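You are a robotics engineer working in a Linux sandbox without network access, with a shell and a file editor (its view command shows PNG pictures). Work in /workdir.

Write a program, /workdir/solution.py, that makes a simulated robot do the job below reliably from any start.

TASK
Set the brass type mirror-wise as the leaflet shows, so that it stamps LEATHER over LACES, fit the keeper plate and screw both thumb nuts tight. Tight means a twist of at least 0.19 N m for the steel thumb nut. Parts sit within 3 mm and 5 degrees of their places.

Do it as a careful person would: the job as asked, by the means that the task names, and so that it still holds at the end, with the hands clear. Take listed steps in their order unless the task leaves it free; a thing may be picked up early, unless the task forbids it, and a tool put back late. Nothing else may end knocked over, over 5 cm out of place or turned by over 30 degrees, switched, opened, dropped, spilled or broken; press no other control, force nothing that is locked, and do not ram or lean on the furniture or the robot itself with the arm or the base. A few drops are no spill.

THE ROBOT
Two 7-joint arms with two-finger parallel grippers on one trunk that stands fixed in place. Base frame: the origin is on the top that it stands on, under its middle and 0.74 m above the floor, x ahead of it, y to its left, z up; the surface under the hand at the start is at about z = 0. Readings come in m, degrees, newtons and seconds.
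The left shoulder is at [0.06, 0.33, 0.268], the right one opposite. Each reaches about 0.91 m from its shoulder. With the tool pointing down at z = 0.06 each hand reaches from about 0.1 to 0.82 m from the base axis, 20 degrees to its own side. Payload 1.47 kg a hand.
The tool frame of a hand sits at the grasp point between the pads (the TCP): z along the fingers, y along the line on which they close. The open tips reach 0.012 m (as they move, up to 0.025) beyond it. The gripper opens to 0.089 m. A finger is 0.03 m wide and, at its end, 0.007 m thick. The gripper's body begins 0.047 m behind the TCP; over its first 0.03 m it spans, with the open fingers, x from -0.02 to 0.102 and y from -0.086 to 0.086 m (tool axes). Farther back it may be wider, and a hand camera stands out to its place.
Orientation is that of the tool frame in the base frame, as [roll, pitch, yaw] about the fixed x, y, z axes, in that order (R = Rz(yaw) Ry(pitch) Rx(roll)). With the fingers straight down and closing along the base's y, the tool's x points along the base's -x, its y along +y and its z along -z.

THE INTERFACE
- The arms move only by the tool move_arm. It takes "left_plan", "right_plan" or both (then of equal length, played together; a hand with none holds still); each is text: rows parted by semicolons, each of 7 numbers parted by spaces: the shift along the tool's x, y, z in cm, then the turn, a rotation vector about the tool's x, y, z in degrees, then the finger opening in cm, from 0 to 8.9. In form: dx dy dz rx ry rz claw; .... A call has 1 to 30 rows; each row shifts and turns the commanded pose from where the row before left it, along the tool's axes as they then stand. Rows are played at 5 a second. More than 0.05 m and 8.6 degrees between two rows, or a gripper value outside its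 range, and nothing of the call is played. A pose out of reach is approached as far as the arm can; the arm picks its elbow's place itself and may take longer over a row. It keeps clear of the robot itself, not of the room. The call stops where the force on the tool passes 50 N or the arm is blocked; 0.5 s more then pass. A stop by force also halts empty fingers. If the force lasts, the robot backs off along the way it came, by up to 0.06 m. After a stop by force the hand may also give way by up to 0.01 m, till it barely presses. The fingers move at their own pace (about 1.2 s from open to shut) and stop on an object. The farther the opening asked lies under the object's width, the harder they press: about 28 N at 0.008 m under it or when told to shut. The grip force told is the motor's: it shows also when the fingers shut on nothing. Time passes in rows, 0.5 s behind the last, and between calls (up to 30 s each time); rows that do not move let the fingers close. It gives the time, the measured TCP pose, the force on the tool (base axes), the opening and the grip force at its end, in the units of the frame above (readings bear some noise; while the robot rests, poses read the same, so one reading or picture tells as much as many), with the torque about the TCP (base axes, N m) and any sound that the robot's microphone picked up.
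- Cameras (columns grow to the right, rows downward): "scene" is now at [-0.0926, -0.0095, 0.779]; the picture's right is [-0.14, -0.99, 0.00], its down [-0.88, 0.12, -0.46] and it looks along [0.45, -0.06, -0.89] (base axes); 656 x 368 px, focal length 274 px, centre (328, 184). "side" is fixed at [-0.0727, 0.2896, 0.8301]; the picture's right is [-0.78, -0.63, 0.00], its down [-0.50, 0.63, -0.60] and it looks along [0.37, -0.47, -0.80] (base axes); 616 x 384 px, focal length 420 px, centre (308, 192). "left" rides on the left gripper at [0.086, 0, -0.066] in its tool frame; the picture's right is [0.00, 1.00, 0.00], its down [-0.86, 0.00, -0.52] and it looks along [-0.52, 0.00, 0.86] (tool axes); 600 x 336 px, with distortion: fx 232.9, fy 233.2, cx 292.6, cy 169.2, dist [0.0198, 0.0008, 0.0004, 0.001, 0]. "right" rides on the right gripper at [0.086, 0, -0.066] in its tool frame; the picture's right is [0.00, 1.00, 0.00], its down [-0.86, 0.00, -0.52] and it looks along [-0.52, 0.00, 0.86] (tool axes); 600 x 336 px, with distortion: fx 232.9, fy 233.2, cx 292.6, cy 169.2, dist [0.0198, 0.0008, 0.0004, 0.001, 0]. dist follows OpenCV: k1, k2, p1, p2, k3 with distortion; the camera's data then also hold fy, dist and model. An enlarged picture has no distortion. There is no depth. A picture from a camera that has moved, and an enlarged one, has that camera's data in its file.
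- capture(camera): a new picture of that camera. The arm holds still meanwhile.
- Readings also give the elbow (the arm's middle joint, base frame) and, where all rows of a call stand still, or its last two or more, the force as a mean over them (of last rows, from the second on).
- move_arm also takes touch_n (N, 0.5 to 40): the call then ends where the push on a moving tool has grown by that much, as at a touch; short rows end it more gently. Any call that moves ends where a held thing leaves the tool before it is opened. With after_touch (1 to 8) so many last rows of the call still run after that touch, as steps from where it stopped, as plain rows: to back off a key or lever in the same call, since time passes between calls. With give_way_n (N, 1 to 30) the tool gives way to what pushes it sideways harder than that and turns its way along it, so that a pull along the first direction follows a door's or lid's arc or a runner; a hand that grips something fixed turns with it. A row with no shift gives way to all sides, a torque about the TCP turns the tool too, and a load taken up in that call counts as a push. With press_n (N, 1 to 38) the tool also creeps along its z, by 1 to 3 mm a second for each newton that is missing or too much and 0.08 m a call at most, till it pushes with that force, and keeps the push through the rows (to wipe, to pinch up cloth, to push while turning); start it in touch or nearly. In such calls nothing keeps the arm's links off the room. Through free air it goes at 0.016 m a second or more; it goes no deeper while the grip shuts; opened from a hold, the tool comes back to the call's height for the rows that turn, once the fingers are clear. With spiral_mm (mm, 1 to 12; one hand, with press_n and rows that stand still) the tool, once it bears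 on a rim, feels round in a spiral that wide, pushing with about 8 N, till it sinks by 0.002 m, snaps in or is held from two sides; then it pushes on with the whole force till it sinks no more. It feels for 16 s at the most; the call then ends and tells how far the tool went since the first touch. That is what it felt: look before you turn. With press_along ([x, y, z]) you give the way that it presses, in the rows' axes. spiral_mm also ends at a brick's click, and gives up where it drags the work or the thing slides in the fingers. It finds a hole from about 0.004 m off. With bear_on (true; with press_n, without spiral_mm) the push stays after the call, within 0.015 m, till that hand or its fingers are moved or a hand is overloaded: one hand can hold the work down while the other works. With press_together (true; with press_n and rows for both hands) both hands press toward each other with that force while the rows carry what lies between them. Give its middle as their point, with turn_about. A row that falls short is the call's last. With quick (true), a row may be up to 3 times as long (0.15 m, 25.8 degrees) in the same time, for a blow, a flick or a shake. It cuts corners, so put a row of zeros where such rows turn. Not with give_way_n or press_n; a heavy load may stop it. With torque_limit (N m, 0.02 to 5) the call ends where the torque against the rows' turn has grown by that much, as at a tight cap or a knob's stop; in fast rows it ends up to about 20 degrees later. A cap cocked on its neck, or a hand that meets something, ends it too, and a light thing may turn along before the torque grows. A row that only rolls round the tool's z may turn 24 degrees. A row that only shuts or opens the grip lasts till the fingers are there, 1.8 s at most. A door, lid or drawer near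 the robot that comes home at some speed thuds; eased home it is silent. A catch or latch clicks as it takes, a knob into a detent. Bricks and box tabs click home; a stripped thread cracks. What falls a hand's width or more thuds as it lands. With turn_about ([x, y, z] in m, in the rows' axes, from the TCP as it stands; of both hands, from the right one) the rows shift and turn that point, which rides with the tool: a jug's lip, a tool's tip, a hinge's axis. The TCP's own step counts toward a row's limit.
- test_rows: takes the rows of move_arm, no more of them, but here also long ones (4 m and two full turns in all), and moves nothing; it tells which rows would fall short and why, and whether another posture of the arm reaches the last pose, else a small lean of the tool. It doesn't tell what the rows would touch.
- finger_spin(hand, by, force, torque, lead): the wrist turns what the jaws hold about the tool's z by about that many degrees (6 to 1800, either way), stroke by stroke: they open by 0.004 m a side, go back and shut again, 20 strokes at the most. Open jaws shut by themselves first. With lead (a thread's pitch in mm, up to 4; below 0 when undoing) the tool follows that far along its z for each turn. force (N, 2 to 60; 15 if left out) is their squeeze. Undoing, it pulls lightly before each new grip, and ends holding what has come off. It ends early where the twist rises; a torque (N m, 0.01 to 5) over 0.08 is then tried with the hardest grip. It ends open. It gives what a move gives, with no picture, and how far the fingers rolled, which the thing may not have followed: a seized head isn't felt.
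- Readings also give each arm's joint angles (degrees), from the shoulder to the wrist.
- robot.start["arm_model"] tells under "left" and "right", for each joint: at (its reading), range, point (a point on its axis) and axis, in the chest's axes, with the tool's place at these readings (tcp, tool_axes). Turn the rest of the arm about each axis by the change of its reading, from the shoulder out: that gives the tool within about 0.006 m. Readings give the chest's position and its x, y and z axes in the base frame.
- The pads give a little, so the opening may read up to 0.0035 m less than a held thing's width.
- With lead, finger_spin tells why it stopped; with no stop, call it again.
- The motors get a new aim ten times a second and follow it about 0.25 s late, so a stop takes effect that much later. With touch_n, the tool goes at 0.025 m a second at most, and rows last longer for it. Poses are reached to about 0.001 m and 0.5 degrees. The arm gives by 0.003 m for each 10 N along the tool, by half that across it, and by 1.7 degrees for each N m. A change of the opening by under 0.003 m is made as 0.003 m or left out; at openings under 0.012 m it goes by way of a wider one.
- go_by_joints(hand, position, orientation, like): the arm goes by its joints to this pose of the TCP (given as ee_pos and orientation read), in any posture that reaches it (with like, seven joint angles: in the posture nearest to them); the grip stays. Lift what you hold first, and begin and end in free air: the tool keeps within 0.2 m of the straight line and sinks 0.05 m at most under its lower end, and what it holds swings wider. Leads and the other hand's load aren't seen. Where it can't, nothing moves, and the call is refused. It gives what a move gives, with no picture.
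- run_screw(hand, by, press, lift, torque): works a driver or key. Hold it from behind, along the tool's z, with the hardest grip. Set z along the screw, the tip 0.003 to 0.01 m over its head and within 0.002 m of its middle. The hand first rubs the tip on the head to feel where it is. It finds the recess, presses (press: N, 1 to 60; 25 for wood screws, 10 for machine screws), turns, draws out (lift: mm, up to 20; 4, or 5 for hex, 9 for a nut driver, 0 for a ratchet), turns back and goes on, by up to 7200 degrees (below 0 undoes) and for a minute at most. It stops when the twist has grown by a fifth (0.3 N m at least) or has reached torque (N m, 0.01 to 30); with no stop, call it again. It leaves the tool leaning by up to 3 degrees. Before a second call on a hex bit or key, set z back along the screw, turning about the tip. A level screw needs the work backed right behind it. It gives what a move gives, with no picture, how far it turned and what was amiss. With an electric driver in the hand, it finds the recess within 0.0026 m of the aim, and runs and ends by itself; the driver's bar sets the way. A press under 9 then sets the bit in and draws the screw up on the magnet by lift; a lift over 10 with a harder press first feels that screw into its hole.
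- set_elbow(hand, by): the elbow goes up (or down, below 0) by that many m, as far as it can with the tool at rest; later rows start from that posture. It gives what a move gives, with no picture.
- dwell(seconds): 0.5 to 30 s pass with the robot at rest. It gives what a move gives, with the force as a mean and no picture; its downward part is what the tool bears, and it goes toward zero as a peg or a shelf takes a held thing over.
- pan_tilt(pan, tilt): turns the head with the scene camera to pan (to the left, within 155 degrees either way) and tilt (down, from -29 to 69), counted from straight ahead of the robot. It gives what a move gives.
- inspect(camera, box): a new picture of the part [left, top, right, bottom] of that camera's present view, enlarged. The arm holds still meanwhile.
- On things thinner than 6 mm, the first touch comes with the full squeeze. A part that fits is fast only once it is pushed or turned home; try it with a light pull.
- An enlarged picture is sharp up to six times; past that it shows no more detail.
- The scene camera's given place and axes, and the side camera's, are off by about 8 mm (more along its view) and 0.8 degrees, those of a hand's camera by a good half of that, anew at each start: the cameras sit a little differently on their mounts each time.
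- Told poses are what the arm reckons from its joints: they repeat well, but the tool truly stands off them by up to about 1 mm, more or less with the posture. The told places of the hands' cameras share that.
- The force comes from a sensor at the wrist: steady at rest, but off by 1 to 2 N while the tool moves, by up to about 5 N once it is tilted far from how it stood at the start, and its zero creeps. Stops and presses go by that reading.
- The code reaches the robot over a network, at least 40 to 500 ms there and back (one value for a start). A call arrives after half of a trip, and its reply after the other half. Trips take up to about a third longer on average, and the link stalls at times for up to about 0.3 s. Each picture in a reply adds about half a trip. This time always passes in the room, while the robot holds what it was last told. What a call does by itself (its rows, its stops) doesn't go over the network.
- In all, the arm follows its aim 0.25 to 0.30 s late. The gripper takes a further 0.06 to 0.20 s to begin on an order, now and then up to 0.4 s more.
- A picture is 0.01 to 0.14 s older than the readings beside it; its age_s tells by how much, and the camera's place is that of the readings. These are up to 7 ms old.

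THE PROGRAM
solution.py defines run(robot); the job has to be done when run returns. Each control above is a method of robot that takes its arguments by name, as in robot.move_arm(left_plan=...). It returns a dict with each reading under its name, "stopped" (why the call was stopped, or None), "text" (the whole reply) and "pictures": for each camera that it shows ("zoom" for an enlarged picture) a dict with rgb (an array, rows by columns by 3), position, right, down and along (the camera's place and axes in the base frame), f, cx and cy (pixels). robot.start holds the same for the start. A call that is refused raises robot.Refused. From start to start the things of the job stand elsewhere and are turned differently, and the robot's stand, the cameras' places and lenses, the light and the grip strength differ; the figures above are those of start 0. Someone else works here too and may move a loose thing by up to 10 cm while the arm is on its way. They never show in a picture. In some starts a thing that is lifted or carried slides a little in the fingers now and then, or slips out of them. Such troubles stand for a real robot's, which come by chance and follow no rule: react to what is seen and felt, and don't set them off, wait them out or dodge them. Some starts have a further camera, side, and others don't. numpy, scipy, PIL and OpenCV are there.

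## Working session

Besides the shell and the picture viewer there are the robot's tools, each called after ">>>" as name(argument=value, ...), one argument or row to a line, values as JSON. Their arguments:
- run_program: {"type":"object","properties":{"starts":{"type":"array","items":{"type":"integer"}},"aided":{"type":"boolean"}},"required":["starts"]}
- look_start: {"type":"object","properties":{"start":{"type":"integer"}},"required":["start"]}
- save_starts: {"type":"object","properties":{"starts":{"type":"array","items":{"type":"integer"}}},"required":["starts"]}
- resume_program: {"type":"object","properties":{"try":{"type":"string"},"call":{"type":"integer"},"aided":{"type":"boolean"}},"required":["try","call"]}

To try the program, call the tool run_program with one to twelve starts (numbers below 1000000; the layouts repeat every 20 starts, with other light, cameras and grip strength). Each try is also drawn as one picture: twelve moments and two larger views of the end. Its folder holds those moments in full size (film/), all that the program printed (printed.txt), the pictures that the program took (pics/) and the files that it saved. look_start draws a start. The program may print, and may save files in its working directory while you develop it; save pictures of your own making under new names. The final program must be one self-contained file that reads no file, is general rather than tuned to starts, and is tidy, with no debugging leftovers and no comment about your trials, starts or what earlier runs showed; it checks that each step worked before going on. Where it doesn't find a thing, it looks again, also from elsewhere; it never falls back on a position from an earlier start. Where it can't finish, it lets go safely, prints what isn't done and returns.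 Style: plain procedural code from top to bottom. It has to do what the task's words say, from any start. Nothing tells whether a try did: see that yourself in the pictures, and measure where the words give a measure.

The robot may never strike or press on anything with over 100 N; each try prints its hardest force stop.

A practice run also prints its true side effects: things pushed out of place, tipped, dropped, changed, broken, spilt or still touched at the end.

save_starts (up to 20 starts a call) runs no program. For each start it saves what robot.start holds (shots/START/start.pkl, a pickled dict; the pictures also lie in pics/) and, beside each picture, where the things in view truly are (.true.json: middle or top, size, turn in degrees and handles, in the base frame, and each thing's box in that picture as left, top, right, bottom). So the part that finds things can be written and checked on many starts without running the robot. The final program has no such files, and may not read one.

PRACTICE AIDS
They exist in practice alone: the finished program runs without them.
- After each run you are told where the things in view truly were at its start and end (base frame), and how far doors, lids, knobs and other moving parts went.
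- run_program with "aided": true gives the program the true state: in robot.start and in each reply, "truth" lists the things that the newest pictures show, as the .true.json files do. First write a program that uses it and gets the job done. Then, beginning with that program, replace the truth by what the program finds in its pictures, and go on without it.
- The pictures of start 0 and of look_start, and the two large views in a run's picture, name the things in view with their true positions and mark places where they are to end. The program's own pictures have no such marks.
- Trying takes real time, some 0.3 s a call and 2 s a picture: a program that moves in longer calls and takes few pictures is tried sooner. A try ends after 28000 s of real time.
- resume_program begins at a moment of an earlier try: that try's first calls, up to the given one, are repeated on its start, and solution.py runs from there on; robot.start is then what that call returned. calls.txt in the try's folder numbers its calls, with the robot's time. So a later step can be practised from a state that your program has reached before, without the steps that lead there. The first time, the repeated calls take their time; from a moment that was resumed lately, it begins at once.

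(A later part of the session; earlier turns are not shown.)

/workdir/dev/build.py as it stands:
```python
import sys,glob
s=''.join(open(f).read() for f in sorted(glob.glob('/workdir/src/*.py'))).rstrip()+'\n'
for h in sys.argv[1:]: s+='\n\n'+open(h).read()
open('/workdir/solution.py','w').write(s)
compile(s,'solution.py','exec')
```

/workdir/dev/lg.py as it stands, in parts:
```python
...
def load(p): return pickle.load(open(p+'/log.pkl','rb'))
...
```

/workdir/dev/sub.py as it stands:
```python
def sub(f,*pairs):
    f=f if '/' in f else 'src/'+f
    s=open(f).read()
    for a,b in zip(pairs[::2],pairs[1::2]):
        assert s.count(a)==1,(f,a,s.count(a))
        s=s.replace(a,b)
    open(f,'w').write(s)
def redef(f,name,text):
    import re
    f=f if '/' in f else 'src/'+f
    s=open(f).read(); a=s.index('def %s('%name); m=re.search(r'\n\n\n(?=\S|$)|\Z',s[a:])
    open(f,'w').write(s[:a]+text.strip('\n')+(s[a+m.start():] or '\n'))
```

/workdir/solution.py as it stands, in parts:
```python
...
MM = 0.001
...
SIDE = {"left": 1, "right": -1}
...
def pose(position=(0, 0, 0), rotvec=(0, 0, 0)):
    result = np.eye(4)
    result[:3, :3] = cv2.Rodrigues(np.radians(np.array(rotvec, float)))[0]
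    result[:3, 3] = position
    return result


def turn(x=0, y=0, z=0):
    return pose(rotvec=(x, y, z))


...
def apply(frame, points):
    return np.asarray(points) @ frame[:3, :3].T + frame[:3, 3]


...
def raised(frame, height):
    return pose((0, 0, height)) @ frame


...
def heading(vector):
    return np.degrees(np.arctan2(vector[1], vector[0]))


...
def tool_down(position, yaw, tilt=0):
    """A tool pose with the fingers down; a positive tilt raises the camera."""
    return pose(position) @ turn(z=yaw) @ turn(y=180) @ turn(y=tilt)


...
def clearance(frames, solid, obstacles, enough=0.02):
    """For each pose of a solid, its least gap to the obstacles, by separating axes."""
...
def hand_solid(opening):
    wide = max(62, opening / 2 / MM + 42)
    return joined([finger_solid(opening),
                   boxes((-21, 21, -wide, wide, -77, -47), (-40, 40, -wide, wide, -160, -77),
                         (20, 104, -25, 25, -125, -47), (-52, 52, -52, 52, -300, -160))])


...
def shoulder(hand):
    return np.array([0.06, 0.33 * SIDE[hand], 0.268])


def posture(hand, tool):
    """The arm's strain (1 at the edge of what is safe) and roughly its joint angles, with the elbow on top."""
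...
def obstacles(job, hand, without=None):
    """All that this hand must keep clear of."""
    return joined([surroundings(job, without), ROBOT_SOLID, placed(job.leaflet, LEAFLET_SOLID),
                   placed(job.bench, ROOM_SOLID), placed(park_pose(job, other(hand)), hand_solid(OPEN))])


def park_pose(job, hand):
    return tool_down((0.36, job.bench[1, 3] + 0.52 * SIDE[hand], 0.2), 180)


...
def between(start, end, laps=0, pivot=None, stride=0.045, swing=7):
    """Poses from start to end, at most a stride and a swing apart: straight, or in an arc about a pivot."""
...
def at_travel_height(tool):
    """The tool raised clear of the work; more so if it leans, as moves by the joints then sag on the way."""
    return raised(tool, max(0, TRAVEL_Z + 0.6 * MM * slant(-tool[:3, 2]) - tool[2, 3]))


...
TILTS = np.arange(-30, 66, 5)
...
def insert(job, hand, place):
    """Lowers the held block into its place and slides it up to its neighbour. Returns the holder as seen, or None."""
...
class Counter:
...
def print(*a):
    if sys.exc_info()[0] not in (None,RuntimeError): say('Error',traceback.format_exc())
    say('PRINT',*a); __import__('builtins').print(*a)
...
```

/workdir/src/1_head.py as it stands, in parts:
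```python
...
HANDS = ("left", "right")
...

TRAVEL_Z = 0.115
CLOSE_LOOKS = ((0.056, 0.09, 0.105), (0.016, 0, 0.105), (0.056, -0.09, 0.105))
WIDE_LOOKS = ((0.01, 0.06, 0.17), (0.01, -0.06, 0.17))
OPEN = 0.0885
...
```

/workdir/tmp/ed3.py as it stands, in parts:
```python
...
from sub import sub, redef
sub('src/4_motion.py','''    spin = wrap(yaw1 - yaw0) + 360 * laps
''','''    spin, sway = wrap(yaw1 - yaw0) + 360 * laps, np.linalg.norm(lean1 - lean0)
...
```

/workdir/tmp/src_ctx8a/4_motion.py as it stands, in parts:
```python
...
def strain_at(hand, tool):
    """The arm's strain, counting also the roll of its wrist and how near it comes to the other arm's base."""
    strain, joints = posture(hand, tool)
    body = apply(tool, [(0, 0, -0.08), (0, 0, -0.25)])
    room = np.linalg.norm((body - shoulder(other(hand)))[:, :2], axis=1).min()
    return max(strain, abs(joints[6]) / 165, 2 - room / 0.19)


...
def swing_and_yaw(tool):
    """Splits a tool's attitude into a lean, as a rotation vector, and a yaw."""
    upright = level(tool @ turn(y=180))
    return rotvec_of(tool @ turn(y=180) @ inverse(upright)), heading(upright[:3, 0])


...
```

>>> run_program(
  starts=[306,312,313,314,315,316,317,318,319],
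)

```text
start 306: the program ran to its end; ended at 2256 s after 1279 calls; force stops 0; side effects: none; picture: runs/040_start306/film.png
truly, at the start (base frame, m): type holder middle [0.339, 0.065, 0.029], turned -90.0 degrees; letter l block middle [0.476, -0.02, 0.011], turned -89.0 degrees; letter e block middle [0.473, 0.1, 0.008], turned -127.0 degrees; letter a block middle [0.326, -0.221, 0.026], turned 169.0 degrees; letter t block middle [0.227, 0.331, 0.026], turned -118.0 degrees; letter h block middle [0.49, 0.077, 0.008], turned 91.0 degrees; letter e block middle [0.471, 0.227, 0.008], turned 151.0 degrees; letter r block middle [0.36, -0.105, 0.026], turned 123.0 degrees; letter l block middle [0.319, 0.322, 0.026], turned 140.0 degrees; letter a block middle [0.432, -0.09, 0.026], turned -20.0 degrees; letter c block middle [0.342, 0.253, 0.026], turned 22.0 degrees; letter e block middle [0.376, -0.195, 0.026], turned -25.0 degrees; letter s block middle [0.46, 0.18, 0.012], turned 103.0 degrees; blue keeper plate middle [0.2, 0.065, 0.024], turned -90.0 degrees; steel thumb nut middle [0.227, 0.233, 0.019], turned 102.0 degrees; steel thumb nut middle [0.215, -0.067, 0.019], turned 63.0 degrees
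truly, at the end (base frame, m): type holder middle [0.338, 0.065, 0.029], turned -91.0 degrees; letter l block middle [0.281, 0.033, 0.034], turned -91.0 degrees; letter e block middle [0.282, 0.081, 0.034], turned -91.0 degrees; letter a block middle [0.282, 0.049, 0.034], turned -91.0 degrees; letter t block middle [0.316, 0.064, 0.034], turned -91.0 degrees; letter h block middle [0.316, 0.08, 0.034], turned -91.0 degrees; letter e block middle [0.316, 0.096, 0.034], turned -91.0 degrees; letter r block middle [0.316, 0.113, 0.034], turned -91.0 degrees; letter l block middle [0.315, 0.016, 0.034], turned -91.0 degrees; letter a block middle [0.316, 0.048, 0.034], turned -91.0 degrees; letter c block middle [0.282, 0.065, 0.034], turned -91.0 degrees; letter e block middle [0.315, 0.032, 0.034], turned -91.0 degrees; letter s block middle [0.282, 0.097, 0.034], turned -91.0 degrees; blue keeper plate middle [0.299, 0.065, 0.032], turned -91.0 degrees; steel thumb nut middle [0.3, 0.153, 0.039], turned 136.0 degrees; steel thumb nut middle [0.297, -0.023, 0.039], turned 81.0 degrees
The type is set, the keeper plate is on and both thumb nuts are tight.

start 312: the program ran to its end; ended at 2007 s after 1166 calls; force stops 0; side effects: none; picture: runs/040_start312/film.png
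truly, at the start (base frame, m): type holder middle [0.379, 0.03, 0.029], turned -91.0 degrees; letter l block middle [0.51, -0.062, 0.012], turned -2.0 degrees; letter e block middle [0.444, 0.201, 0.026], turned -38.0 degrees; letter a block middle [0.307, -0.297, 0.008], turned -33.0 degrees; letter t block middle [0.305, 0.2, 0.026], turned 9.0 degrees; letter h block middle [0.523, 0.135, 0.011], turned -102.0 degrees; letter e block middle [0.51, 0.207, 0.008], turned 21.0 degrees; letter r block middle [0.47, -0.127, 0.026], turned -94.0 degrees; letter l block middle [0.301, 0.237, 0.026], turned 83.0 degrees; letter a block middle [0.395, -0.177, 0.026], turned 114.0 degrees; letter c block middle [0.428, -0.107, 0.026], turned 130.0 degrees; letter e block middle [0.246, -0.108, 0.026], turned -33.0 degrees; letter s block middle [0.518, 0.057, 0.011], turned 84.0 degrees; blue keeper plate middle [0.24, 0.033, 0.024], turned -91.0 degrees; steel thumb nut middle [0.328, 0.319, 0.019], turned 21.0 degrees; steel thumb nut middle [0.409, -0.251, 0.019], turned 170.0 degrees
truly, at the end (base frame, m): type holder middle [0.374, 0.03, 0.029], turned -92.0 degrees; letter l block middle [0.35, -0.016, 0.034], turned -93.0 degrees; letter e block middle [0.354, 0.064, 0.034], turned -93.0 degrees; letter a block middle [0.318, 0.017, 0.034], turned -92.0 degrees; letter t block middle [0.352, 0.032, 0.034], turned -93.0 degrees; letter h block middle [0.353, 0.048, 0.034], turned -93.0 degrees; letter e block middle [0.319, 0.049, 0.034], turned -92.0 degrees; letter r block middle [0.354, 0.08, 0.034], turned -93.0 degrees; letter l block middle [0.317, 0.001, 0.034], turned -93.0 degrees; letter a block middle [0.351, 0.016, 0.034], turned -93.0 degrees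; letter c block middle [0.318, 0.033, 0.034], turned -92.0 degrees; letter e block middle [0.351, 0.0, 0.034], turned -93.0 degrees; letter s block middle [0.32, 0.065, 0.034], turned -92.0 degrees; blue keeper plate middle [0.335, 0.033, 0.032], turned -93.0 degrees; steel thumb nut middle [0.339, 0.12, 0.039], turned -30.0 degrees; steel thumb nut middle [0.331, -0.056, 0.039], turned -156.0 degrees
The type is set, the keeper plate is on and both thumb nuts are tight.

start 313: the program ran to its end; ended at 1946 s after 1226 calls; force stops 0; side effects: none; picture: runs/040_start313/film.png
truly, at the start (base frame, m): type holder middle [0.389, 0.015, 0.029], turned -90.0 degrees; letter l block middle [0.446, 0.172, 0.026], turned 7.0 degrees; letter e block middle [0.52, 0.137, 0.008], turned -4.0 degrees; letter a block middle [0.315, -0.323, 0.011], turned 28.0 degrees; letter t block middle [0.333, 0.218, 0.026], turned -130.0 degrees; letter h block middle [0.467, -0.123, 0.026], turned -37.0 degrees; letter e block middle [0.459, 0.232, 0.026], turned 128.0 degrees; letter r block middle [0.516, -0.011, 0.008], turned 24.0 degrees; letter l block middle [0.37, 0.298, 0.026], turned -126.0 degrees; letter a block middle [0.419, -0.154, 0.026], turned 100.0 degrees; letter c block middle [0.39, 0.175, 0.026], turned -90.0 degrees; letter e block middle [0.464, -0.314, 0.011], turned 15.0 degrees; letter s block middle [0.519, 0.085, 0.008], turned -52.0 degrees; blue keeper plate middle [0.25, 0.015, 0.024], turned -90.0 degrees; steel thumb nut middle [0.252, 0.275, 0.019], turned -124.0 degrees; steel thumb nut middle [0.394, -0.279, 0.019], turned -144.0 degrees
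truly, at the end (base frame, m): type holder middle [0.388, 0.015, 0.029], turned -90.0 degrees; letter l block middle [0.366, -0.034, 0.034], turned -90.0 degrees; letter e block middle [0.367, 0.046, 0.034], turned -90.0 degrees; letter a block middle [0.332, -0.001, 0.034], turned -90.0 degrees; letter t block middle [0.366, 0.014, 0.034], turned -90.0 degrees; letter h block middle [0.366, 0.03, 0.034], turned -90.0 degrees; letter e block middle [0.366, -0.018, 0.034], turned -91.0 degrees; letter r block middle [0.367, 0.063, 0.034], turned -90.0 degrees; letter l block middle [0.332, -0.017, 0.034], turned -90.0 degrees; letter a block middle [0.366, -0.002, 0.034], turned -90.0 degrees; letter c block middle [0.332, 0.015, 0.034], turned -90.0 degrees; letter e block middle [0.333, 0.031, 0.034], turned -90.0 degrees; letter s block middle [0.333, 0.047, 0.034], turned -90.0 degrees; blue keeper plate middle [0.35, 0.016, 0.032], turned -90.0 degrees; steel thumb nut middle [0.35, 0.103, 0.039], turned -123.0 degrees; steel thumb nut middle [0.349, -0.073, 0.039], turned -138.0 degrees
The type is set, the keeper plate is on and both thumb nuts are tight.

start 314: the program ran to its end; ended at 2320 s after 1377 calls; force stops 0; side effects: none; picture: runs/040_start314/film.png
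truly, at the start (base frame, m): type holder middle [0.339, 0.065, 0.029], turned -90.0 degrees; letter l block middle [0.476, -0.012, 0.011], turned -110.0 degrees; letter e block middle [0.394, 0.223, 0.026], turned -113.0 degrees; letter a block middle [0.285, -0.185, 0.026], turned 56.0 degrees; letter t block middle [0.246, 0.236, 0.026], turned -30.0 degrees; letter h block middle [0.404, -0.071, 0.026], turned 77.0 degrees; letter e block middle [0.458, 0.142, 0.012], turned 15.0 degrees; letter r block middle [0.476, -0.113, 0.011], turned 102.0 degrees; letter l block middle [0.25, 0.392, 0.008], turned -88.0 degrees; letter a block middle [0.357, -0.081, 0.026], turned -141.0 degrees; letter c block middle [0.467, 0.263, 0.008], turned -37.0 degrees; letter e block middle [0.221, -0.081, 0.026], turned -24.0 degrees; letter s block middle [0.444, 0.192, 0.026], turned -6.0 degrees; blue keeper plate middle [0.2, 0.065, 0.024], turned -90.0 degrees; steel thumb nut middle [0.242, 0.284, 0.019], turned -179.0 degrees; steel thumb nut middle [0.331, -0.193, 0.019], turned -131.0 degrees
truly, at the end (base frame, m): type holder middle [0.338, 0.065, 0.029], turned -90.0 degrees; letter l block middle [0.316, 0.016, 0.034], turned -90.0 degrees; letter e block middle [0.282, 0.081, 0.034], turned -90.0 degrees; letter a block middle [0.282, 0.048, 0.034], turned -90.0 degrees; letter t block middle [0.316, 0.064, 0.034], turned -90.0 degrees; letter h block middle [0.316, 0.08, 0.034], turned -90.0 degrees; letter e block middle [0.316, 0.096, 0.034], turned -90.0 degrees; letter r block middle [0.316, 0.112, 0.034], turned -90.0 degrees; letter l block middle [0.282, 0.032, 0.034], turned -90.0 degrees; letter a block middle [0.316, 0.048, 0.034], turned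 -90.0 degrees; letter c block middle [0.282, 0.065, 0.034], turned -90.0 degrees; letter e block middle [0.316, 0.032, 0.034], turned -90.0 degrees; letter s block middle [0.282, 0.097, 0.034], turned -90.0 degrees; blue keeper plate middle [0.299, 0.064, 0.032], turned -90.0 degrees; steel thumb nut middle [0.299, 0.153, 0.039], turned -122.0 degrees; steel thumb nut middle [0.299, -0.023, 0.039], turned -143.0 degrees
The type is set, the keeper plate is on and both thumb nuts are tight.

start 315: the program ran to its end; ended at 1902 s after 1111 calls; force stops 0; side effects: none; picture: runs/040_start315/film.png
truly, at the start (base frame, m): type holder middle [0.389, -0.071, 0.029], turned -91.0 degrees; letter l block middle [0.481, -0.281, 0.026], turned -144.0 degrees; letter e block middle [0.537, -0.162, 0.012], turned -159.0 degrees; letter a block middle [0.358, -0.31, 0.026], turned -10.0 degrees; letter t block middle [0.269, 0.087, 0.026], turned 177.0 degrees; letter h block middle [0.53, -0.049, 0.011], turned 115.0 degrees; letter e block middle [0.451, 0.119, 0.026], turned -20.0 degrees; letter r block middle [0.426, -0.201, 0.026], turned 87.0 degrees; letter l block middle [0.271, 0.164, 0.026], turned 127.0 degrees; letter a block middle [0.464, -0.216, 0.026], turned -4.0 degrees; letter c block middle [0.409, 0.085, 0.026], turned -110.0 degrees; letter e block middle [0.448, -0.327, 0.026], turned -5.0 degrees; letter s block middle [0.497, 0.133, 0.026], turned 72.0 degrees; blue keeper plate middle [0.25, -0.07, 0.024], turned -91.0 degrees; steel thumb nut middle [0.344, 0.136, 0.019], turned 128.0 degrees; steel thumb nut middle [0.218, -0.241, 0.019], turned -117.0 degrees
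truly, at the end (base frame, m): type holder middle [0.389, -0.071, 0.029], turned -91.0 degrees; letter l block middle [0.366, -0.12, 0.034], turned -91.0 degrees; letter e block middle [0.333, -0.055, 0.034], turned -91.0 degrees; letter a block middle [0.333, -0.087, 0.034], turned -91.0 degrees; letter t block middle [0.367, -0.072, 0.034], turned -91.0 degrees; letter h block middle [0.367, -0.056, 0.034], turned -91.0 degrees; letter e block middle [0.367, -0.104, 0.034], turned -91.0 degrees; letter r block middle [0.368, -0.023, 0.034], turned -91.0 degrees; letter l block middle [0.333, -0.103, 0.034], turned -91.0 degrees; letter a block middle [0.367, -0.088, 0.034], turned -91.0 degrees; letter c block middle [0.333, -0.071, 0.034], turned -91.0 degrees; letter e block middle [0.368, -0.04, 0.034], turned -91.0 degrees; letter s block middle [0.334, -0.039, 0.034], turned -91.0 degrees; blue keeper plate middle [0.351, -0.071, 0.032], turned -91.0 degrees; steel thumb nut middle [0.351, 0.017, 0.039], turned 122.0 degrees; steel thumb nut middle [0.349, -0.159, 0.039], turned -104.0 degrees
The type is set, the keeper plate is on and both thumb nuts are tight.

start 316: the program ran to its end; ended at 1964 s after 1030 calls; force stops 0; side effects: none; picture: runs/040_start316/film.png
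truly, at the start (base frame, m): type holder middle [0.389, -0.035, 0.029], turned -90.0 degrees; letter l block middle [0.517, -0.068, 0.008], turned -31.0 degrees; letter e block middle [0.525, 0.062, 0.011], turned -97.0 degrees; letter a block middle [0.329, -0.281, 0.026], turned -179.0 degrees; letter t block middle [0.329, 0.244, 0.026], turned 180.0 degrees; letter h block middle [0.524, 0.079, 0.011], turned 88.0 degrees; letter e block middle [0.509, -0.027, 0.012], turned 162.0 degrees; letter r block middle [0.436, -0.255, 0.026], turned -31.0 degrees; letter l block middle [0.329, 0.159, 0.026], turned -52.0 degrees; letter a block middle [0.515, -0.135, 0.012], turned 168.0 degrees; letter c block middle [0.401, 0.122, 0.026], turned -74.0 degrees; letter e block middle [0.394, -0.326, 0.026], turned -10.0 degrees; letter s block middle [0.453, 0.099, 0.026], turned 67.0 degrees; blue keeper plate middle [0.25, -0.035, 0.024], turned -90.0 degrees; steel thumb nut middle [0.275, 0.173, 0.019], turned -9.0 degrees; steel thumb nut middle [0.34, -0.192, 0.019], turned 45.0 degrees
truly, at the end (base frame, m): type holder middle [0.389, -0.036, 0.029], turned -90.0 degrees; letter l block middle [0.333, -0.068, 0.034], turned -90.0 degrees; letter e block middle [0.367, -0.004, 0.034], turned -90.0 degrees; letter a block middle [0.333, -0.052, 0.034], turned -90.0 degrees; letter t block middle [0.367, -0.036, 0.034], turned -90.0 degrees; letter h block middle [0.367, -0.02, 0.034], turned -90.0 degrees; letter e block middle [0.367, -0.068, 0.034], turned -90.0 degrees; letter r block middle [0.367, 0.012, 0.034], turned -90.0 degrees; letter l block middle [0.366, -0.084, 0.034], turned -90.0 degrees; letter a block middle [0.367, -0.052, 0.034],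 turned -90.0 degrees; letter c block middle [0.333, -0.036, 0.034], turned -90.0 degrees; letter e block middle [0.333, -0.02, 0.034], turned -90.0 degrees; letter s block middle [0.333, -0.003, 0.034], turned -90.0 degrees; blue keeper plate middle [0.35, -0.036, 0.032], turned -90.0 degrees; steel thumb nut middle [0.35, 0.052, 0.039], turned -7.0 degrees; steel thumb nut middle [0.35, -0.124, 0.039], turned -38.0 degrees
The type is set, the keeper plate is on and both thumb nuts are tight.

start 317: the program ran to its end; ended at 1119 s after 652 calls; force stops 0; side effects: none; picture: runs/040_start317/film.png
truly, at the start (base frame, m): type holder middle [0.339, 0.051, 0.029], turned -89.0 degrees; letter l block middle [0.331, -0.081, 0.026], turned 49.0 degrees; letter e block middle [0.425, 0.264, 0.026], turned 57.0 degrees; letter a block middle [0.289, -0.221, 0.026], turned 4.0 degrees; letter t block middle [0.279, 0.314, 0.026], turned -92.0 degrees; letter h block middle [0.463, -0.139, 0.008], turned -4.0 degrees; letter e block middle [0.375, 0.265, 0.026], turned -96.0 degrees; letter r block middle [0.402, -0.117, 0.026], turned 128.0 degrees; letter l block middle [0.221, 0.242, 0.026], turned -107.0 degrees; letter a block middle [0.473, 0.048, 0.008], turned 38.0 degrees; letter c block middle [0.472, 0.093, 0.011], turned 103.0 degrees; letter e block middle [0.139, -0.128, 0.008], turned 0.0 degrees; letter s block middle [0.32, 0.23, 0.026], turned -132.0 degrees; blue keeper plate middle [0.2, 0.049, 0.024], turned -89.0 degrees; steel thumb nut middle [0.227, 0.322, 0.019], turned -94.0 degrees; steel thumb nut middle [0.381, -0.238, 0.019], turned -136.0 degrees
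truly, at the end (base frame, m): type holder middle [0.339, 0.05, 0.029], turned -89.0 degrees; letter l block middle [0.317, 0.002, 0.034], turned -89.0 degrees; letter e block middle [0.317, 0.018, 0.034], turned -89.0 degrees; letter a block middle [0.317, 0.034, 0.034], turned -89.0 degrees; letter t block middle [0.317, 0.05, 0.034], turned -89.0 degrees; letter h block middle [0.463, -0.139, 0.008], turned -4.0 degrees; letter e block middle [0.368, 0.082, 0.026], turned 170.0 degrees; letter r block middle [0.402, -0.117, 0.026], turned 128.0 degrees; letter l block middle [0.221, 0.242, 0.026], turned -107.0 degrees; letter a block middle [0.406, 0.258, 0.026], turned -90.0 degrees; letter c block middle [0.472, 0.093, 0.011], turned 103.0 degrees; letter e block middle [0.137, -0.128, 0.008], turned 0.0 degrees; letter s block middle [0.32, 0.23, 0.026], turned -132.0 degrees; blue keeper plate middle [0.2, 0.049, 0.024], turned -89.0 degrees; steel thumb nut middle [0.227, 0.322, 0.019], turned -94.0 degrees; steel thumb nut middle [0.381, -0.238, 0.019], turned -136.0 degrees
Stopped, as there is no room to put the block down. Not done: setting the type, fitting the keeper plate, tightening the right thumb nut, tightening the left thumb nut.
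The left hand: there is no room to put the block down.
The left hand: the left hand cannot get out of the way.

start 318: the program ran to its end; ended at 989 s after 647 calls; force stops 0; side effects: none; picture: runs/040_start318/film.png
truly, at the start (base frame, m): type holder middle [0.328, 0.003, 0.029], turned -88.0 degrees; letter l block middle [0.371, -0.166, 0.026], turned 89.0 degrees; letter e block middle [0.429, 0.0, 0.026], turned 8.0 degrees; letter a block middle [0.128, -0.142, 0.011], turned 133.0 degrees; letter t block middle [0.296, 0.301, 0.026], turned -93.0 degrees; letter h block middle [0.475, 0.15, 0.008], turned 59.0 degrees; letter e block middle [0.321, 0.218, 0.026], turned -88.0 degrees; letter r block middle [0.471, -0.108, 0.011], turned 76.0 degrees; letter l block middle [0.246, 0.253, 0.026], turned -33.0 degrees; letter a block middle [0.441, -0.196, 0.026], turned -55.0 degrees; letter c block middle [0.461, 0.129, 0.011], turned -85.0 degrees; letter e block middle [0.373, -0.262, 0.026], turned -23.0 degrees; letter s block middle [0.329, 0.163, 0.026], turned 113.0 degrees; blue keeper plate middle [0.19, -0.002, 0.024], turned -88.0 degrees; steel thumb nut middle [0.267, 0.177, 0.019], turned 7.0 degrees; steel thumb nut middle [0.277, -0.293, 0.019], turned -63.0 degrees
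truly, at the end (base frame, m): type holder middle [0.328, 0.003, 0.029], turned -88.0 degrees; letter l block middle [0.308, -0.047, 0.034], turned -88.0 degrees; letter e block middle [0.308, -0.031, 0.034], turned -88.0 degrees; letter a block middle [0.359, -0.147, 0.026], turned 91.0 degrees; letter t block middle [0.306, 0.002, 0.034], turned -88.0 degrees; letter h block middle [0.475, 0.15, 0.008], turned 59.0 degrees; letter e block middle [0.321, 0.218, 0.026], turned -88.0 degrees; letter r block middle [0.392, -0.205, 0.026], turned 15.0 degrees; letter l block middle [0.246, 0.253, 0.026], turned -33.0 degrees; letter a block middle [0.307, -0.015, 0.034], turned -88.0 degrees; letter c block middle [0.393, 0.213, 0.026], turned -15.0 degrees; letter e block middle [0.373, -0.262, 0.026], turned -23.0 degrees; letter s block middle [0.329, 0.163, 0.026], turned 113.0 degrees; blue keeper plate middle [0.19, -0.002, 0.024], turned -88.0 degrees; steel thumb nut middle [0.267, 0.177, 0.019], turned 7.0 degrees; steel thumb nut middle [0.277, -0.293, 0.019], turned -63.0 degrees
Stopped, as the left hand cannot get out of the way. Not done: setting the type, fitting the keeper plate, tightening the right thumb nut, tightening the left thumb nut.
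The left hand: the left hand cannot get out of the way.

start 319: the program ran to its end; ended at 1987 s after 1217 calls; force stops 0; side effects: none; picture: runs/040_start319/film.png
truly, at the start (base frame, m): type holder middle [0.387, 0.027, 0.029], turned -90.0 degrees; letter l block middle [0.517, -0.093, 0.008], turned -46.0 degrees; letter e block middle [0.372, 0.227, 0.026], turned -152.0 degrees; letter a block middle [0.272, -0.112, 0.026], turned 18.0 degrees; letter t block middle [0.285, 0.287, 0.026], turned 127.0 degrees; letter h block middle [0.513, 0.019, 0.012], turned -86.0 degrees; letter e block middle [0.524, 0.142, 0.008], turned -2.0 degrees; letter r block middle [0.449, -0.151, 0.026], turned 7.0 degrees; letter l block middle [0.278, 0.228, 0.026], turned -121.0 degrees; letter a block middle [0.522, -0.037, 0.008], turned -54.0 degrees; letter c block middle [0.388, 0.187, 0.026], turned -90.0 degrees; letter e block middle [0.445, -0.234, 0.026], turned -117.0 degrees; letter s block middle [0.448, 0.187, 0.026], turned -90.0 degrees; blue keeper plate middle [0.248, 0.027, 0.024], turned -90.0 degrees; steel thumb nut middle [0.326, 0.188, 0.019], turned 134.0 degrees; steel thumb nut middle [0.357, -0.231, 0.019], turned -124.0 degrees
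truly, at the end (base frame, m): type holder middle [0.387, 0.025, 0.029], turned -90.0 degrees; letter l block middle [0.331, -0.007, 0.034], turned -90.0 degrees; letter e block middle [0.365, -0.007, 0.034], turned -90.0 degrees; letter a block middle [0.365, 0.009, 0.034], turned -90.0 degrees; letter t block middle [0.365, 0.025, 0.034], turned -90.0 degrees; letter h block middle [0.365, 0.041, 0.034], turned -90.0 degrees; letter e block middle [0.331, 0.041, 0.034], turned -91.0 degrees; letter r block middle [0.365, 0.074, 0.034], turned -91.0 degrees; letter l block middle [0.365, -0.023, 0.034], turned -90.0 degrees; letter a block middle [0.331, 0.009, 0.034], turned -90.0 degrees; letter c block middle [0.331, 0.025, 0.034], turned -90.0 degrees; letter e block middle [0.365, 0.057, 0.034], turned -90.0 degrees; letter s block middle [0.331, 0.057, 0.034], turned -91.0 degrees; blue keeper plate middle [0.349, 0.025, 0.032], turned -90.0 degrees; steel thumb nut middle [0.348, 0.113, 0.039], turned 137.0 degrees; steel thumb nut middle [0.348, -0.063, 0.039], turned 166.0 degrees
The type is set, the keeper plate is on and both thumb nuts are tight.
```

```bash
cd /workdir && for s in 317 318; do echo == $s; grep -n "no safe way" runs/040_start$s/log.txt | head -2; n=$(grep -n "no safe way" runs/040_start$s/log.txt | head -1 | cut -d: -f1); sed -n "$((n-14)),$((n+8))p" runs/040_start$s/log.txt | cut -c1-190; tail -5 runs/040_start$s/log.txt | cut -c1-150; tail -14 runs/040_start$s/joints.txt | cut -c1-200; done
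```

```text
== 317
106:1072.6 c633       = cross no safe way
114:1104.7 c649       = cross no safe way
 976.2 c577         move right {'touch_n': 4} err [0.8 0.5 4.1] F [-0.8  0.2  0.5] w18.1 TOUCH
 993.9 c589       = examine [407.1 200.9] -> block None [407.4 200.7  22. ] tilt90 yaw-25.6 s1.26
 993.9 c589 work_on letter 5 of LEATHER
 993.9 c589   rearrange block None [407.4 200.7  22. ] tilt90 yaw-25.6 s1.26
 993.9 c589     pick block None [407.4 200.7  22. ] tilt90 yaw-25.6 s1.26 | left w18 open27 tilt15 cost5.8 held [-12.5   0.   26.1]
1031.4 c608         move left {'touch_n': 10} err [ 0.1 -0.6  0.1] F [-0.2 -1.  -0.4] w18.1 
1033.0 c609     = pick True w18.1
1033.0 c609     put_down left
1043.8 c616       in hand True shift [1.9 0.2 0. ] rot [ 0.   0.4 -0.1] sup 0.85 
1049.9 c618         move left {'touch_n': 4} err [-0.8 -0.3  4.8] F [-0.4 -1.3  0.4] w18.1 TOUCH
1072.6 c633       = examine [406.5 260.9] -> block A [404.5 257.   26.2] tilt0 yaw-89.2 s1.18
1072.6 c633 work_on letter 5 of LEATHER
1072.6 c633   rearrange block None [ 137.2 -127.4    8. ] tilt90 yaw-99.9 s1.23
1072.6 c633     pick block None [ 137.2 -127.4    8. ] tilt90 yaw-99.9 s1.23 | left w18 open27 tilt55 cost4.8 held [-8.  -0.  28.1]
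1072.6 c633       = cross no safe way
1072.6 c633     = pick False w88.0
1072.6 c633 work_on letter 5 of LEATHER
1072.6 c633   rearrange block None [ 137.2 -127.4    8. ] tilt90 yaw-99.9 s1.23
1072.6 c633     pick block None [ 137.2 -127.4    8. ] tilt90 yaw-99.9 s1.23 | left w18 open27 tilt15 cost8.6 held [-12.5   0.   26.1]
1103.1 c648         move left {'touch_n': 10} err [0.5 0.1 0. ] F [-0.2 -1.1 -0.5] w18.1 
1104.7 c649     = pick True w18.1
1104.7 c649     put_down left
1104.7 c649       = cross no safe way
1119.0 c652 = cross no safe way
1119.0 c652 = cross no safe way
1119.0 c652 = cross no safe way
1119.0 c652 PRINT The left hand: the left hand cannot get out of the way.
1119.0 c652 end cpu 131 elbow -0.47 peak MB 165
1086 c638 HOP l j [ 64   4   1 132 -15  40 -14] like [ 65   4   0 132   0  40 -14] None
1088 c639 HOP l j [ 68   5  10 130 -20  43 -43] like [ 78   5   0 130   0  43 -44] None
1090 c640 HOP l j [ 85   7   4 128 -21  47 -76] like [ 88   7   0 128   0  47 -76] None
1092 c641 l j [ 84  13   3 130 -25  39 -72] el [ 69 212 541] tcp [ 119 -128   70] yaw 1 tilt 15 st 0.69 roll -73 
1094 c643 l j [ 85  14   3 130 -26  38 -70] el [ 68 207 539] tcp [ 118 -127   62] yaw 1 tilt 15 st 0.70 roll -71 
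1096 c644 l j [ 84  14   3 130 -26  38 -71] el [ 69 207 539] tcp [ 118 -127   62] yaw 1 tilt 15 st 0.71 roll -72 
1097 c645 l j [ 84  14   3 130 -26  38 -71] el [ 69 207 539] tcp [ 118 -127   62] yaw 1 tilt 15 st 0.71 roll -72 
1100 c646 l j [ 87  19   0 130 -28  34 -69] el [ 68 186 529] tcp [ 119 -127   30] yaw 1 tilt 15 st 0.75 roll -69 
1101 c647 l j [ 87  19   0 130 -28  34 -69] el [ 68 186 529] tcp [ 119 -127   30] yaw 1 tilt 15 st 0.75 roll -69 
1103 c648 l j [ 87  17   0 130 -27  35 -70] el [ 68 193 532] tcp [ 119 -127   40] yaw 1 tilt 15 st 0.74 roll -70 
1105 c649 l j [ 86  13   2 130 -25  39 -72] el [ 67 213 541] tcp [ 118 -127   70] yaw 1 tilt 15 st 0.69 roll -73 
1116 c650 l j [ 86  19   1 130 -28  34 -68] el [ 69 186 529] tcp [ 118 -128   30] yaw 1 tilt 15 st 0.75 roll -69 
1117 c651 l j [ 86  19   1 130 -28  34 -68] el [ 69 186 529] tcp [ 118 -128   30] yaw 1 tilt 15 st 0.75 roll -69 
1119 c652 l j [ 85  13   3 130 -25  39 -72] el [ 68 213 541] tcp [ 117 -128   70] yaw 1 tilt 15 st 0.69 roll -72 
== 318
126: 989.1 c647       = cross no safe way
127: 989.1 c647       = cross no safe way
 872.3 c574 = cross stopped (left hand): the held thing left the tool; the commanded pose is now the measured one
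 885.8 c585 = track_holder [-0. -0.  0.] [ 0. -0. -0.]
 895.8 c592 = examine_plate plate None [189.4  -4.1  22.7] tilt1 yaw1.9 s0.94
 912.4 c602 = examine [ 300.1 -151.9] -> None
 912.4 c602 overviews False
 949.1 c626 = examine [ 318.1 -198. ] -> block None [ 321.  -200.1   24.5] tilt101 yaw-103.6 s1.22
 949.1 c626 work_on letter 5 of LEATHER
 949.1 c626   rearrange block None [ 321.  -200.1   24.5] tilt101 yaw-103.6 s1.22
 949.1 c626     pick block None [ 321.  -200.1   24.5] tilt101 yaw-103.6 s1.22 | left w16 open25 tilt20 cost5.1 held [-4.   0.  24.4]
 967.4 c636         move left {'touch_n': 10} err [ 0.5 -0.3 -1.2] F [-0.2 -0.4 -1. ] w16.0 
 968.8 c637     = pick True w16.0
 968.8 c637     put_down left
 980.1 c643       in hand True shift [ 0.2 -0.3  0. ] rot [-0.   0.2 -0. ] sup 0.90 
 985.9 c645         move left {'touch_n': 4} err [-0.2 -0.5  3.5] F [-1.  -1.5  1.6] w16.0 TOUCH
 989.1 c647       = cross no safe way
 989.1 c647       = cross no safe way
 989.1 c647       = cross no safe way
 989.1 c647 PRINT Stopped, as the left hand cannot get out of the way. Not done: setting the type, fitting the keeper plate, tightening the right thumb nut, tightening the left thumb nut.
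 989.1 c647 = cross no safe way
 989.1 c647 = cross no safe way
 989.1 c647 = cross no safe way
 989.1 c647 PRINT The left hand: the left hand cannot get out of the way.
 989.1 c647 end cpu 77 elbow -0.39 peak MB 163
 989.1 c647 = cross no safe way
 989.1 c647 = cross no safe way
 989.1 c647 = cross no safe way
 989.1 c647 PRINT The left hand: the left hand cannot get out of the way.
 989.1 c647 end cpu 77 elbow -0.39 peak MB 163
962 c633 l j [  84   27  -16  112  -18   31 -109] el [ 95 154 506] tcp [ 309 -197   78] yaw -13 tilt 20 st 0.75 roll -101 
964 c634 l j [  83   31  -16  113  -19   27 -108] el [ 98 139 493] tcp [ 309 -198   45] yaw -13 tilt 20 st 0.79 roll -98 
966 c635 l j [  83   31  -16  113  -19   27 -108] el [ 98 139 493] tcp [ 309 -198   45] yaw -14 tilt 20 st 0.79 roll -98 
967 c636 l j [  83   30  -16  113  -19   28 -108] el [ 98 143 497] tcp [ 309 -198   55] yaw -14 tilt 20 st 0.78 roll -99 
969 c637 l j [  82   26  -15  112  -19   32 -109] el [ 96 159 509] tcp [ 308 -198   85] yaw -14 tilt 20 st 0.75 roll -102 
970 c638 l j [  84   22  -17  111  -17   37 -112] el [ 91 176 521] tcp [ 309 -198  127] yaw -14 tilt 20 st 0.69 roll -105 
973 c639 HOP l j [105  23 -36 116 -34  36 -31] like [ 72  19   0 114   0  43 -21] None
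975 c640 HOP l j [121  28 -52 120 -47  37  49] like [ 75  19   0 117   0  52  60] None
978 c641 HOP l j [134  39 -64 122 -54  37 125] like [ 79  21   0 119   0  64 136] None
980 c642 l j [125  47 -53 119 -57  35 136] el [-41 112 444] tcp [ 341 -148   72] yaw -180 tilt 65 st 0.42 roll 146 
982 c644 l j [125  48 -52 119 -57  35 136] el [-42 110 440] tcp [ 340 -148   67] yaw -180 tilt 65 st 0.42 roll 146 
986 c645 l j [121  50 -48 117 -60  36 140] el [-35  98 429] tcp [ 341 -148   42] yaw -180 tilt 65 st 0.42 roll 149 
988 c646 l j [121  50 -48 117 -60  36 140] el [-35  98 429] tcp [ 341 -148   42] yaw -180 tilt 65 st 0.41 roll 149 
989 c647 l j [123  44 -50 119 -61  38 137] el [-31 117 456] tcp [ 340 -148   81] yaw -180 tilt 65 st 0.41 roll 145 
```

View /workdir/runs/040_start317/film.png

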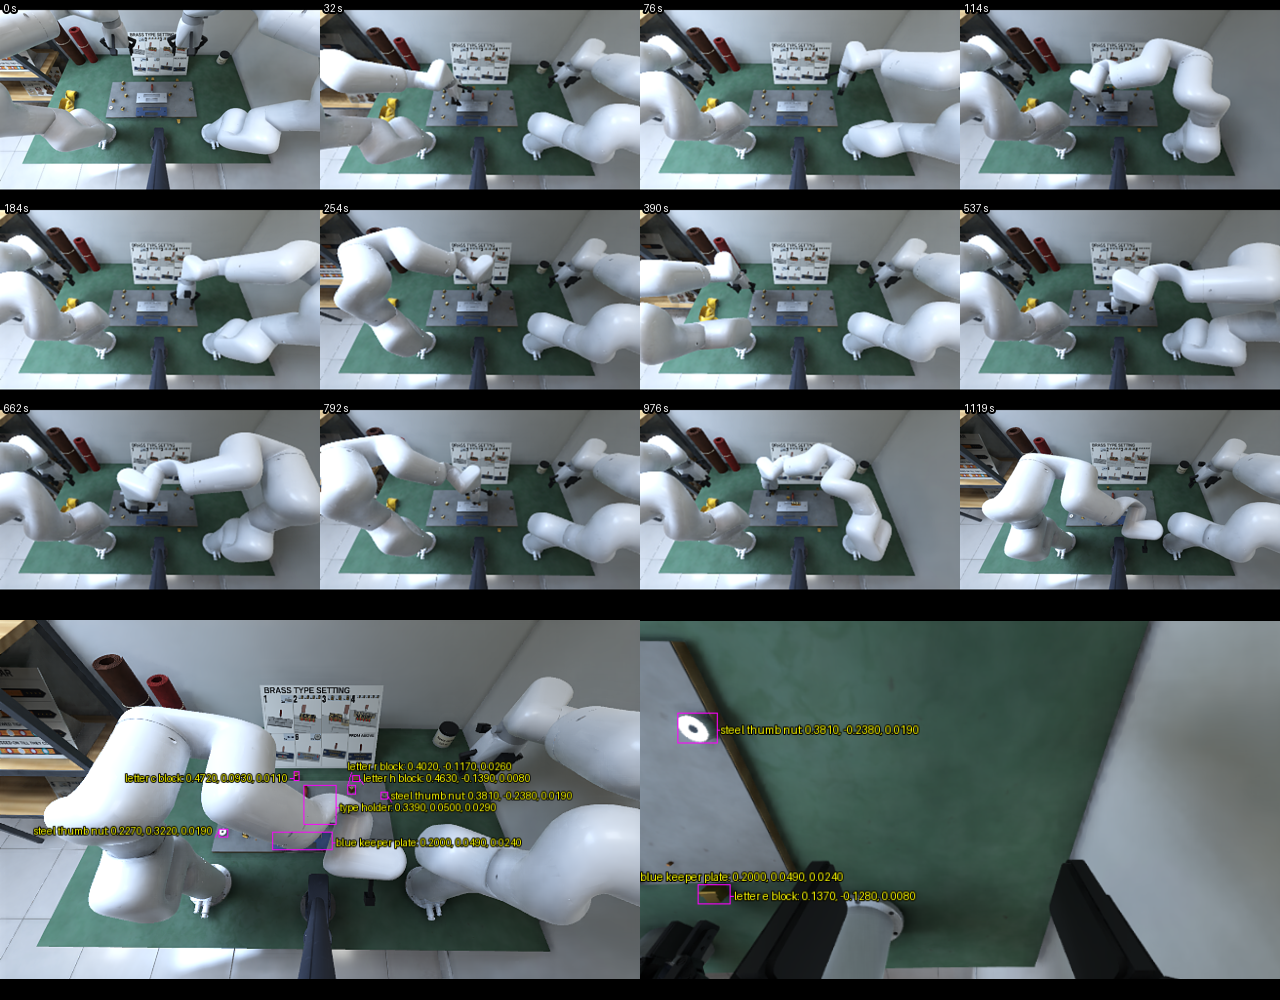

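```bash
cd /workdir && python3 dev/build.py && cp solution.py tmp/sol_mod.py && cat > tmp/t_route.py <<'E'
import sys,pickle,numpy as np
sys.path.insert(0,'tmp')
import sol_mod as S
from sol_mod import *
np.set_printoptions(precision=2,suppress=True,linewidth=200)
for run,roll in (('040_start317',-72),('040_start318',137)):
    L,job=pickle.load(open('runs/%s/log.pkl'%run,'rb'))
    hand='left'; arm=job.arms[hand]
    job.reading={hand+'_joint angles':[0]*6+[roll]}
    solid=hand_solid(arm.opening)
    start,end=at_travel_height(arm.aim),at_travel_height(park_pose(job,hand))
    avoid=obstacles(job,hand)
    room=min(clearance([start,end],solid,avoid).min()-MM,0.012)
    limit = max(1.03, posture(hand, start)[0] + 0.05, posture(hand, end)[0] + 0.02)
    print(run,start[:3,3],'room',room,'limit',limit,'opening',arm.opening)
    via = tool_down((0.36, 0.1 * SIDE[hand], 0.14), 180 + heading((0.3, -0.23 * SIDE[hand])))
    ways = [[(start, end, laps, pivot)] for pivot in (None, shoulder(hand)) for laps in (0, -1, 1)]
    backed = [pose((-0.07, 0, 0.02)) @ tool for tool in (start, end)]
    ways += [[(start, backed[0]), (*backed, laps), (backed[1], end)] for laps in (0, -1, 1)]
    for out, back in product((0, -1, 1), repeat=2):
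        ways += [[(start, via, out), (via, end, back)],
                 [(start, backed[0]), (backed[0], via, out), (via, backed[1], back), (backed[1], end)]]
    for legs in ways:
        steps = [step for leg in legs for step in between(*leg, stride=0.02)]
        strains, joints = zip(*(posture(hand, step) for step in steps))
        rolls = np.unwrap([roll] + [angles[6] for angles in joints], period=360)
        c=clearance(steps, solid, avoid); k=c.argmin()
        who=[i for i in range(len(avoid[0])) if clearance(steps[k:k+1],solid,(avoid[0][i:i+1],avoid[1][i:i+1]))[0]<=room]
        if np.abs(rolls).max()<200: print(len(legs),[l[2] for l in legs if len(l)>2],'strain %.2f@%d'%(max(strains),np.argmax(strains)),'roll %.0f'%np.abs(rolls).max(),'gap %.0f@%d/%d'%(c[k]*1000,k,len(steps)),[avoid[0][i][:3,3] for i in who][:2])
E
python3 tmp/t_route.py; grep -c "no safe way" runs/0[2-4]*/log.txt | grep -v ":0"
```

```text
040_start317 [ 0.12 -0.13  0.12] room 0.004865856829632288 limit 1.03 opening 0.026000000000000002
1 [0] strain 1.54@17 roll 73 gap -54@3/38 [array([0. , 0. , 0.4])]
1 [0] strain 0.65@21 roll 74 gap 4@2/49 [array([0. , 0. , 0.4])]
3 [0] strain 2.07@24 roll 75 gap -110@9/46 [array([0. , 0. , 0.4])]
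2 [0, 0] strain 0.66@9 roll 72 gap -13@3/45 [array([0. , 0. , 0.4])]
4 [0, 0] strain 0.64@16 roll 75 gap -42@8/54 [array([0. , 0. , 0.4])]
040_start318 [ 0.34 -0.15  0.15] room 0.012 limit 1.03 opening 0.024
1 [0] strain 1.09@18 roll 137 gap -8@2/34 [array([0. , 0. , 0.4])]
1 [0] strain 0.92@23 roll 137 gap -9@29/44 [array([0.7 , 0.62, 0.48])]
3 [0] strain 1.92@23 roll 137 gap -64@9/42 [array([0. , 0. , 0.4])]
2 [0, 0] strain 0.75@7 roll 137 gap 5@1/35 [array([0. , 0. , 0.4])]
4 [0, 0] strain 0.73@13 roll 137 gap -23@6/44 [array([0. , 0. , 0.4])]
runs/025_start211/log.txt:13
runs/025_start217/log.txt:7
runs/026_start237/log.txt:7
runs/033_start280/log.txt:1
runs/033_start294/log.txt:1
runs/040_start317/log.txt:16
runs/040_start318/log.txt:6
```

```bash
cd /workdir && python3 - <<'E'
import sys
sys.path.insert(0,'dev')
from sub import sub, redef
redef('src/4_motion.py','route','''def ways_across(hand, start, end):
    """Ways as lists of legs: direct or by the middle of the bench, and first or last stepping aside from an obstacle."""
    via = tool_down((0.36, 0.1 * SIDE[hand], 0.14), 180 + heading((0.3, -0.23 * SIDE[hand])))
    for out, back in sorted(product(SIDESTEPS, repeat=2), key=np.count_nonzero):
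        first, last = pose(out) @ start, pose(back) @ end
        middles = [[(first, last, laps, pivot)] for pivot in (None, shoulder(hand)) for laps in (0, -1, 1)]
        middles += [[(first, via, there), (via, last, on)] for there, on in product((0, -1, 1), repeat=2)]
        yield from ([(start, first)] * any(out) + legs + [(last, end)] * any(back) for legs in middles)


def route(job, hand, start, end, solid):
    """Short hops on a safe way between two poses at travelling height, or None if there is no such way."""
    avoid = obstacles(job, hand)
    room = min(clearance([start, end], solid, avoid).min() - MM, 0.012)
    limit = max(1.03, posture(hand, start)[0] + 0.05, posture(hand, end)[0] + 0.02)
    roll = job.reading[hand + "_joint angles"][6]
    for legs in ways_across(hand, start, end):
        steps = [step for leg in legs for step in between(*leg, stride=0.02)]
        strains, joints = zip(*(posture(hand, step) for step in steps))
        rolls = np.unwrap([roll] + [angles[6] for angles in joints], period=360)
        wound_up = np.abs(rolls[1:]).max() > max(178, abs(rolls[1]))
        if max(strains) <= limit and not wound_up and clearance(steps, solid, avoid).min() > room:
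            return [step for leg in legs for step in between(*leg, stride=0.12, swing=100)]
    return None
''')
sub('src/1_head.py','TRAVEL_Z = 0.115\n','TRAVEL_Z = 0.115\nSIDESTEPS = ((0, 0, 0), (-0.07, 0, 0.02), (0.09, 0, 0.02))  # none, off the leaflet, and off the robot\'s trunk\n')
E
awk 'length>120' src/*.py
cp tmp/sol_mod.py tmp/sol_old.py; python3 dev/build.py && cp solution.py tmp/sol_mod.py; nproc
cat > tmp/t_trap.py <<'E'
import sys,pickle,numpy as np,time,importlib
sys.path.insert(0,'tmp')
from multiprocessing import Pool
S=importlib.import_module(sys.argv[1])
globals().update({k:v for k,v in vars(S).items() if not k.startswith('__')})
np.set_printoptions(precision=3,suppress=True,linewidth=200)
RUNS=['040_start317','040_start318','040_start315','040_start314','039_start304','039_start302']
def one(seed):
    rng=np.random.default_rng(seed)
    run=RUNS[seed%len(RUNS)]
    L,job=pickle.load(open('runs/%s/log.pkl'%run,'rb')); del L
    out=[]
    while len(out)<int(sys.argv[2]):
        hand=HANDS[rng.integers(2)]
        p=apply(job.bench,(rng.uniform(-0.2,0.22),rng.uniform(-0.38,0.38),0.025))
        tool=tool_down(p,rng.uniform(0,360),rng.choice([0,0,0,*TILTS]))@turn(x=rng.choice([0,0,0,0,10,-10,20,-20]))
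        if max(strain_at(hand,raised(tool,h)) for h in (0,0.08))>=1: continue
        solid=hand_solid(0.027); avoid=obstacles(job,hand)
        if clearance([tool,raised(tool,0.012)],solid,avoid).min()<MM: continue
        a=at_travel_height(tool); b=at_travel_height(park_pose(job,hand))
        t=time.process_time()
        job.reading={hand+'_joint angles':posture(hand,b)[1]}; i=route(job,hand,b,a,solid)
        job.reading={hand+'_joint angles':posture(hand,a)[1]}; o=route(job,hand,a,b,solid)
        out.append((i is not None,o is not None,time.process_time()-t,run,hand,tool,clearance([a],solid,avoid)[0]))
    return out
if __name__=='__main__':
    R=sum(Pool().map(one,range(12)),[])
    from collections import Counter
    print(Counter((r[0],r[1]) for r in R),'time mean %.2f max %.2f'%(np.mean([r[2] for r in R]),max(r[2] for r in R)))
    for r in [r for r in R if not(r[0] and r[1])][:int(sys.argv[3])]: print(r[0],r[1],r[3][-3:],r[4],r[5][:3,3],'z',r[5][:3,2],'yaw %.0f'%swing_and_yaw(r[5])[1],'gap %.3f'%r[6],'st %.2f'%posture(r[4],at_travel_height(r[5]))[0],'roll %.0f'%posture(r[4],r[5])[1][6])
E
time python3 tmp/t_trap.py sol_old 150 0; time python3 tmp/t_trap.py sol_mod 150 40
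```

```text
    """Ways as lists of legs: direct or by the middle of the bench, and first or last stepping aside from an obstacle."""
2
Counter({(True, True): 1793, (False, False): 7}) time mean 0.04 max 1.06
Counter({(True, True): 1795, (False, False): 5}) time mean 0.05 max 6.42
False False 317 left [ 0.357 -0.259  0.055] z [ 0.315 -0.555 -0.77 ] yaw 94 gap 0.020 st 0.92 roll 149
False False 318 left [ 0.459 -0.12   0.055] z [ 0.633 -0.556 -0.539] yaw 125 gap 0.020 st 0.98 roll 157
False False 315 right [0.289 0.247 0.055] z [ 0.454  0.757 -0.47 ] yaw -110 gap 0.020 st 0.90 roll 158
False False 314 right [0.289 0.305 0.055] z [ 0.512  0.64  -0.574] yaw -129 gap 0.020 st 0.95 roll 147
False False 318 left [ 0.339 -0.185  0.055] z [ 0.578 -0.515 -0.633] yaw 130 gap 0.020 st 0.95 roll 143
real	0m45.312s
user	1m20.912s
sys	0m0.865s

real	0m52.686s
user	1m35.825s
sys	0m0.275s
```

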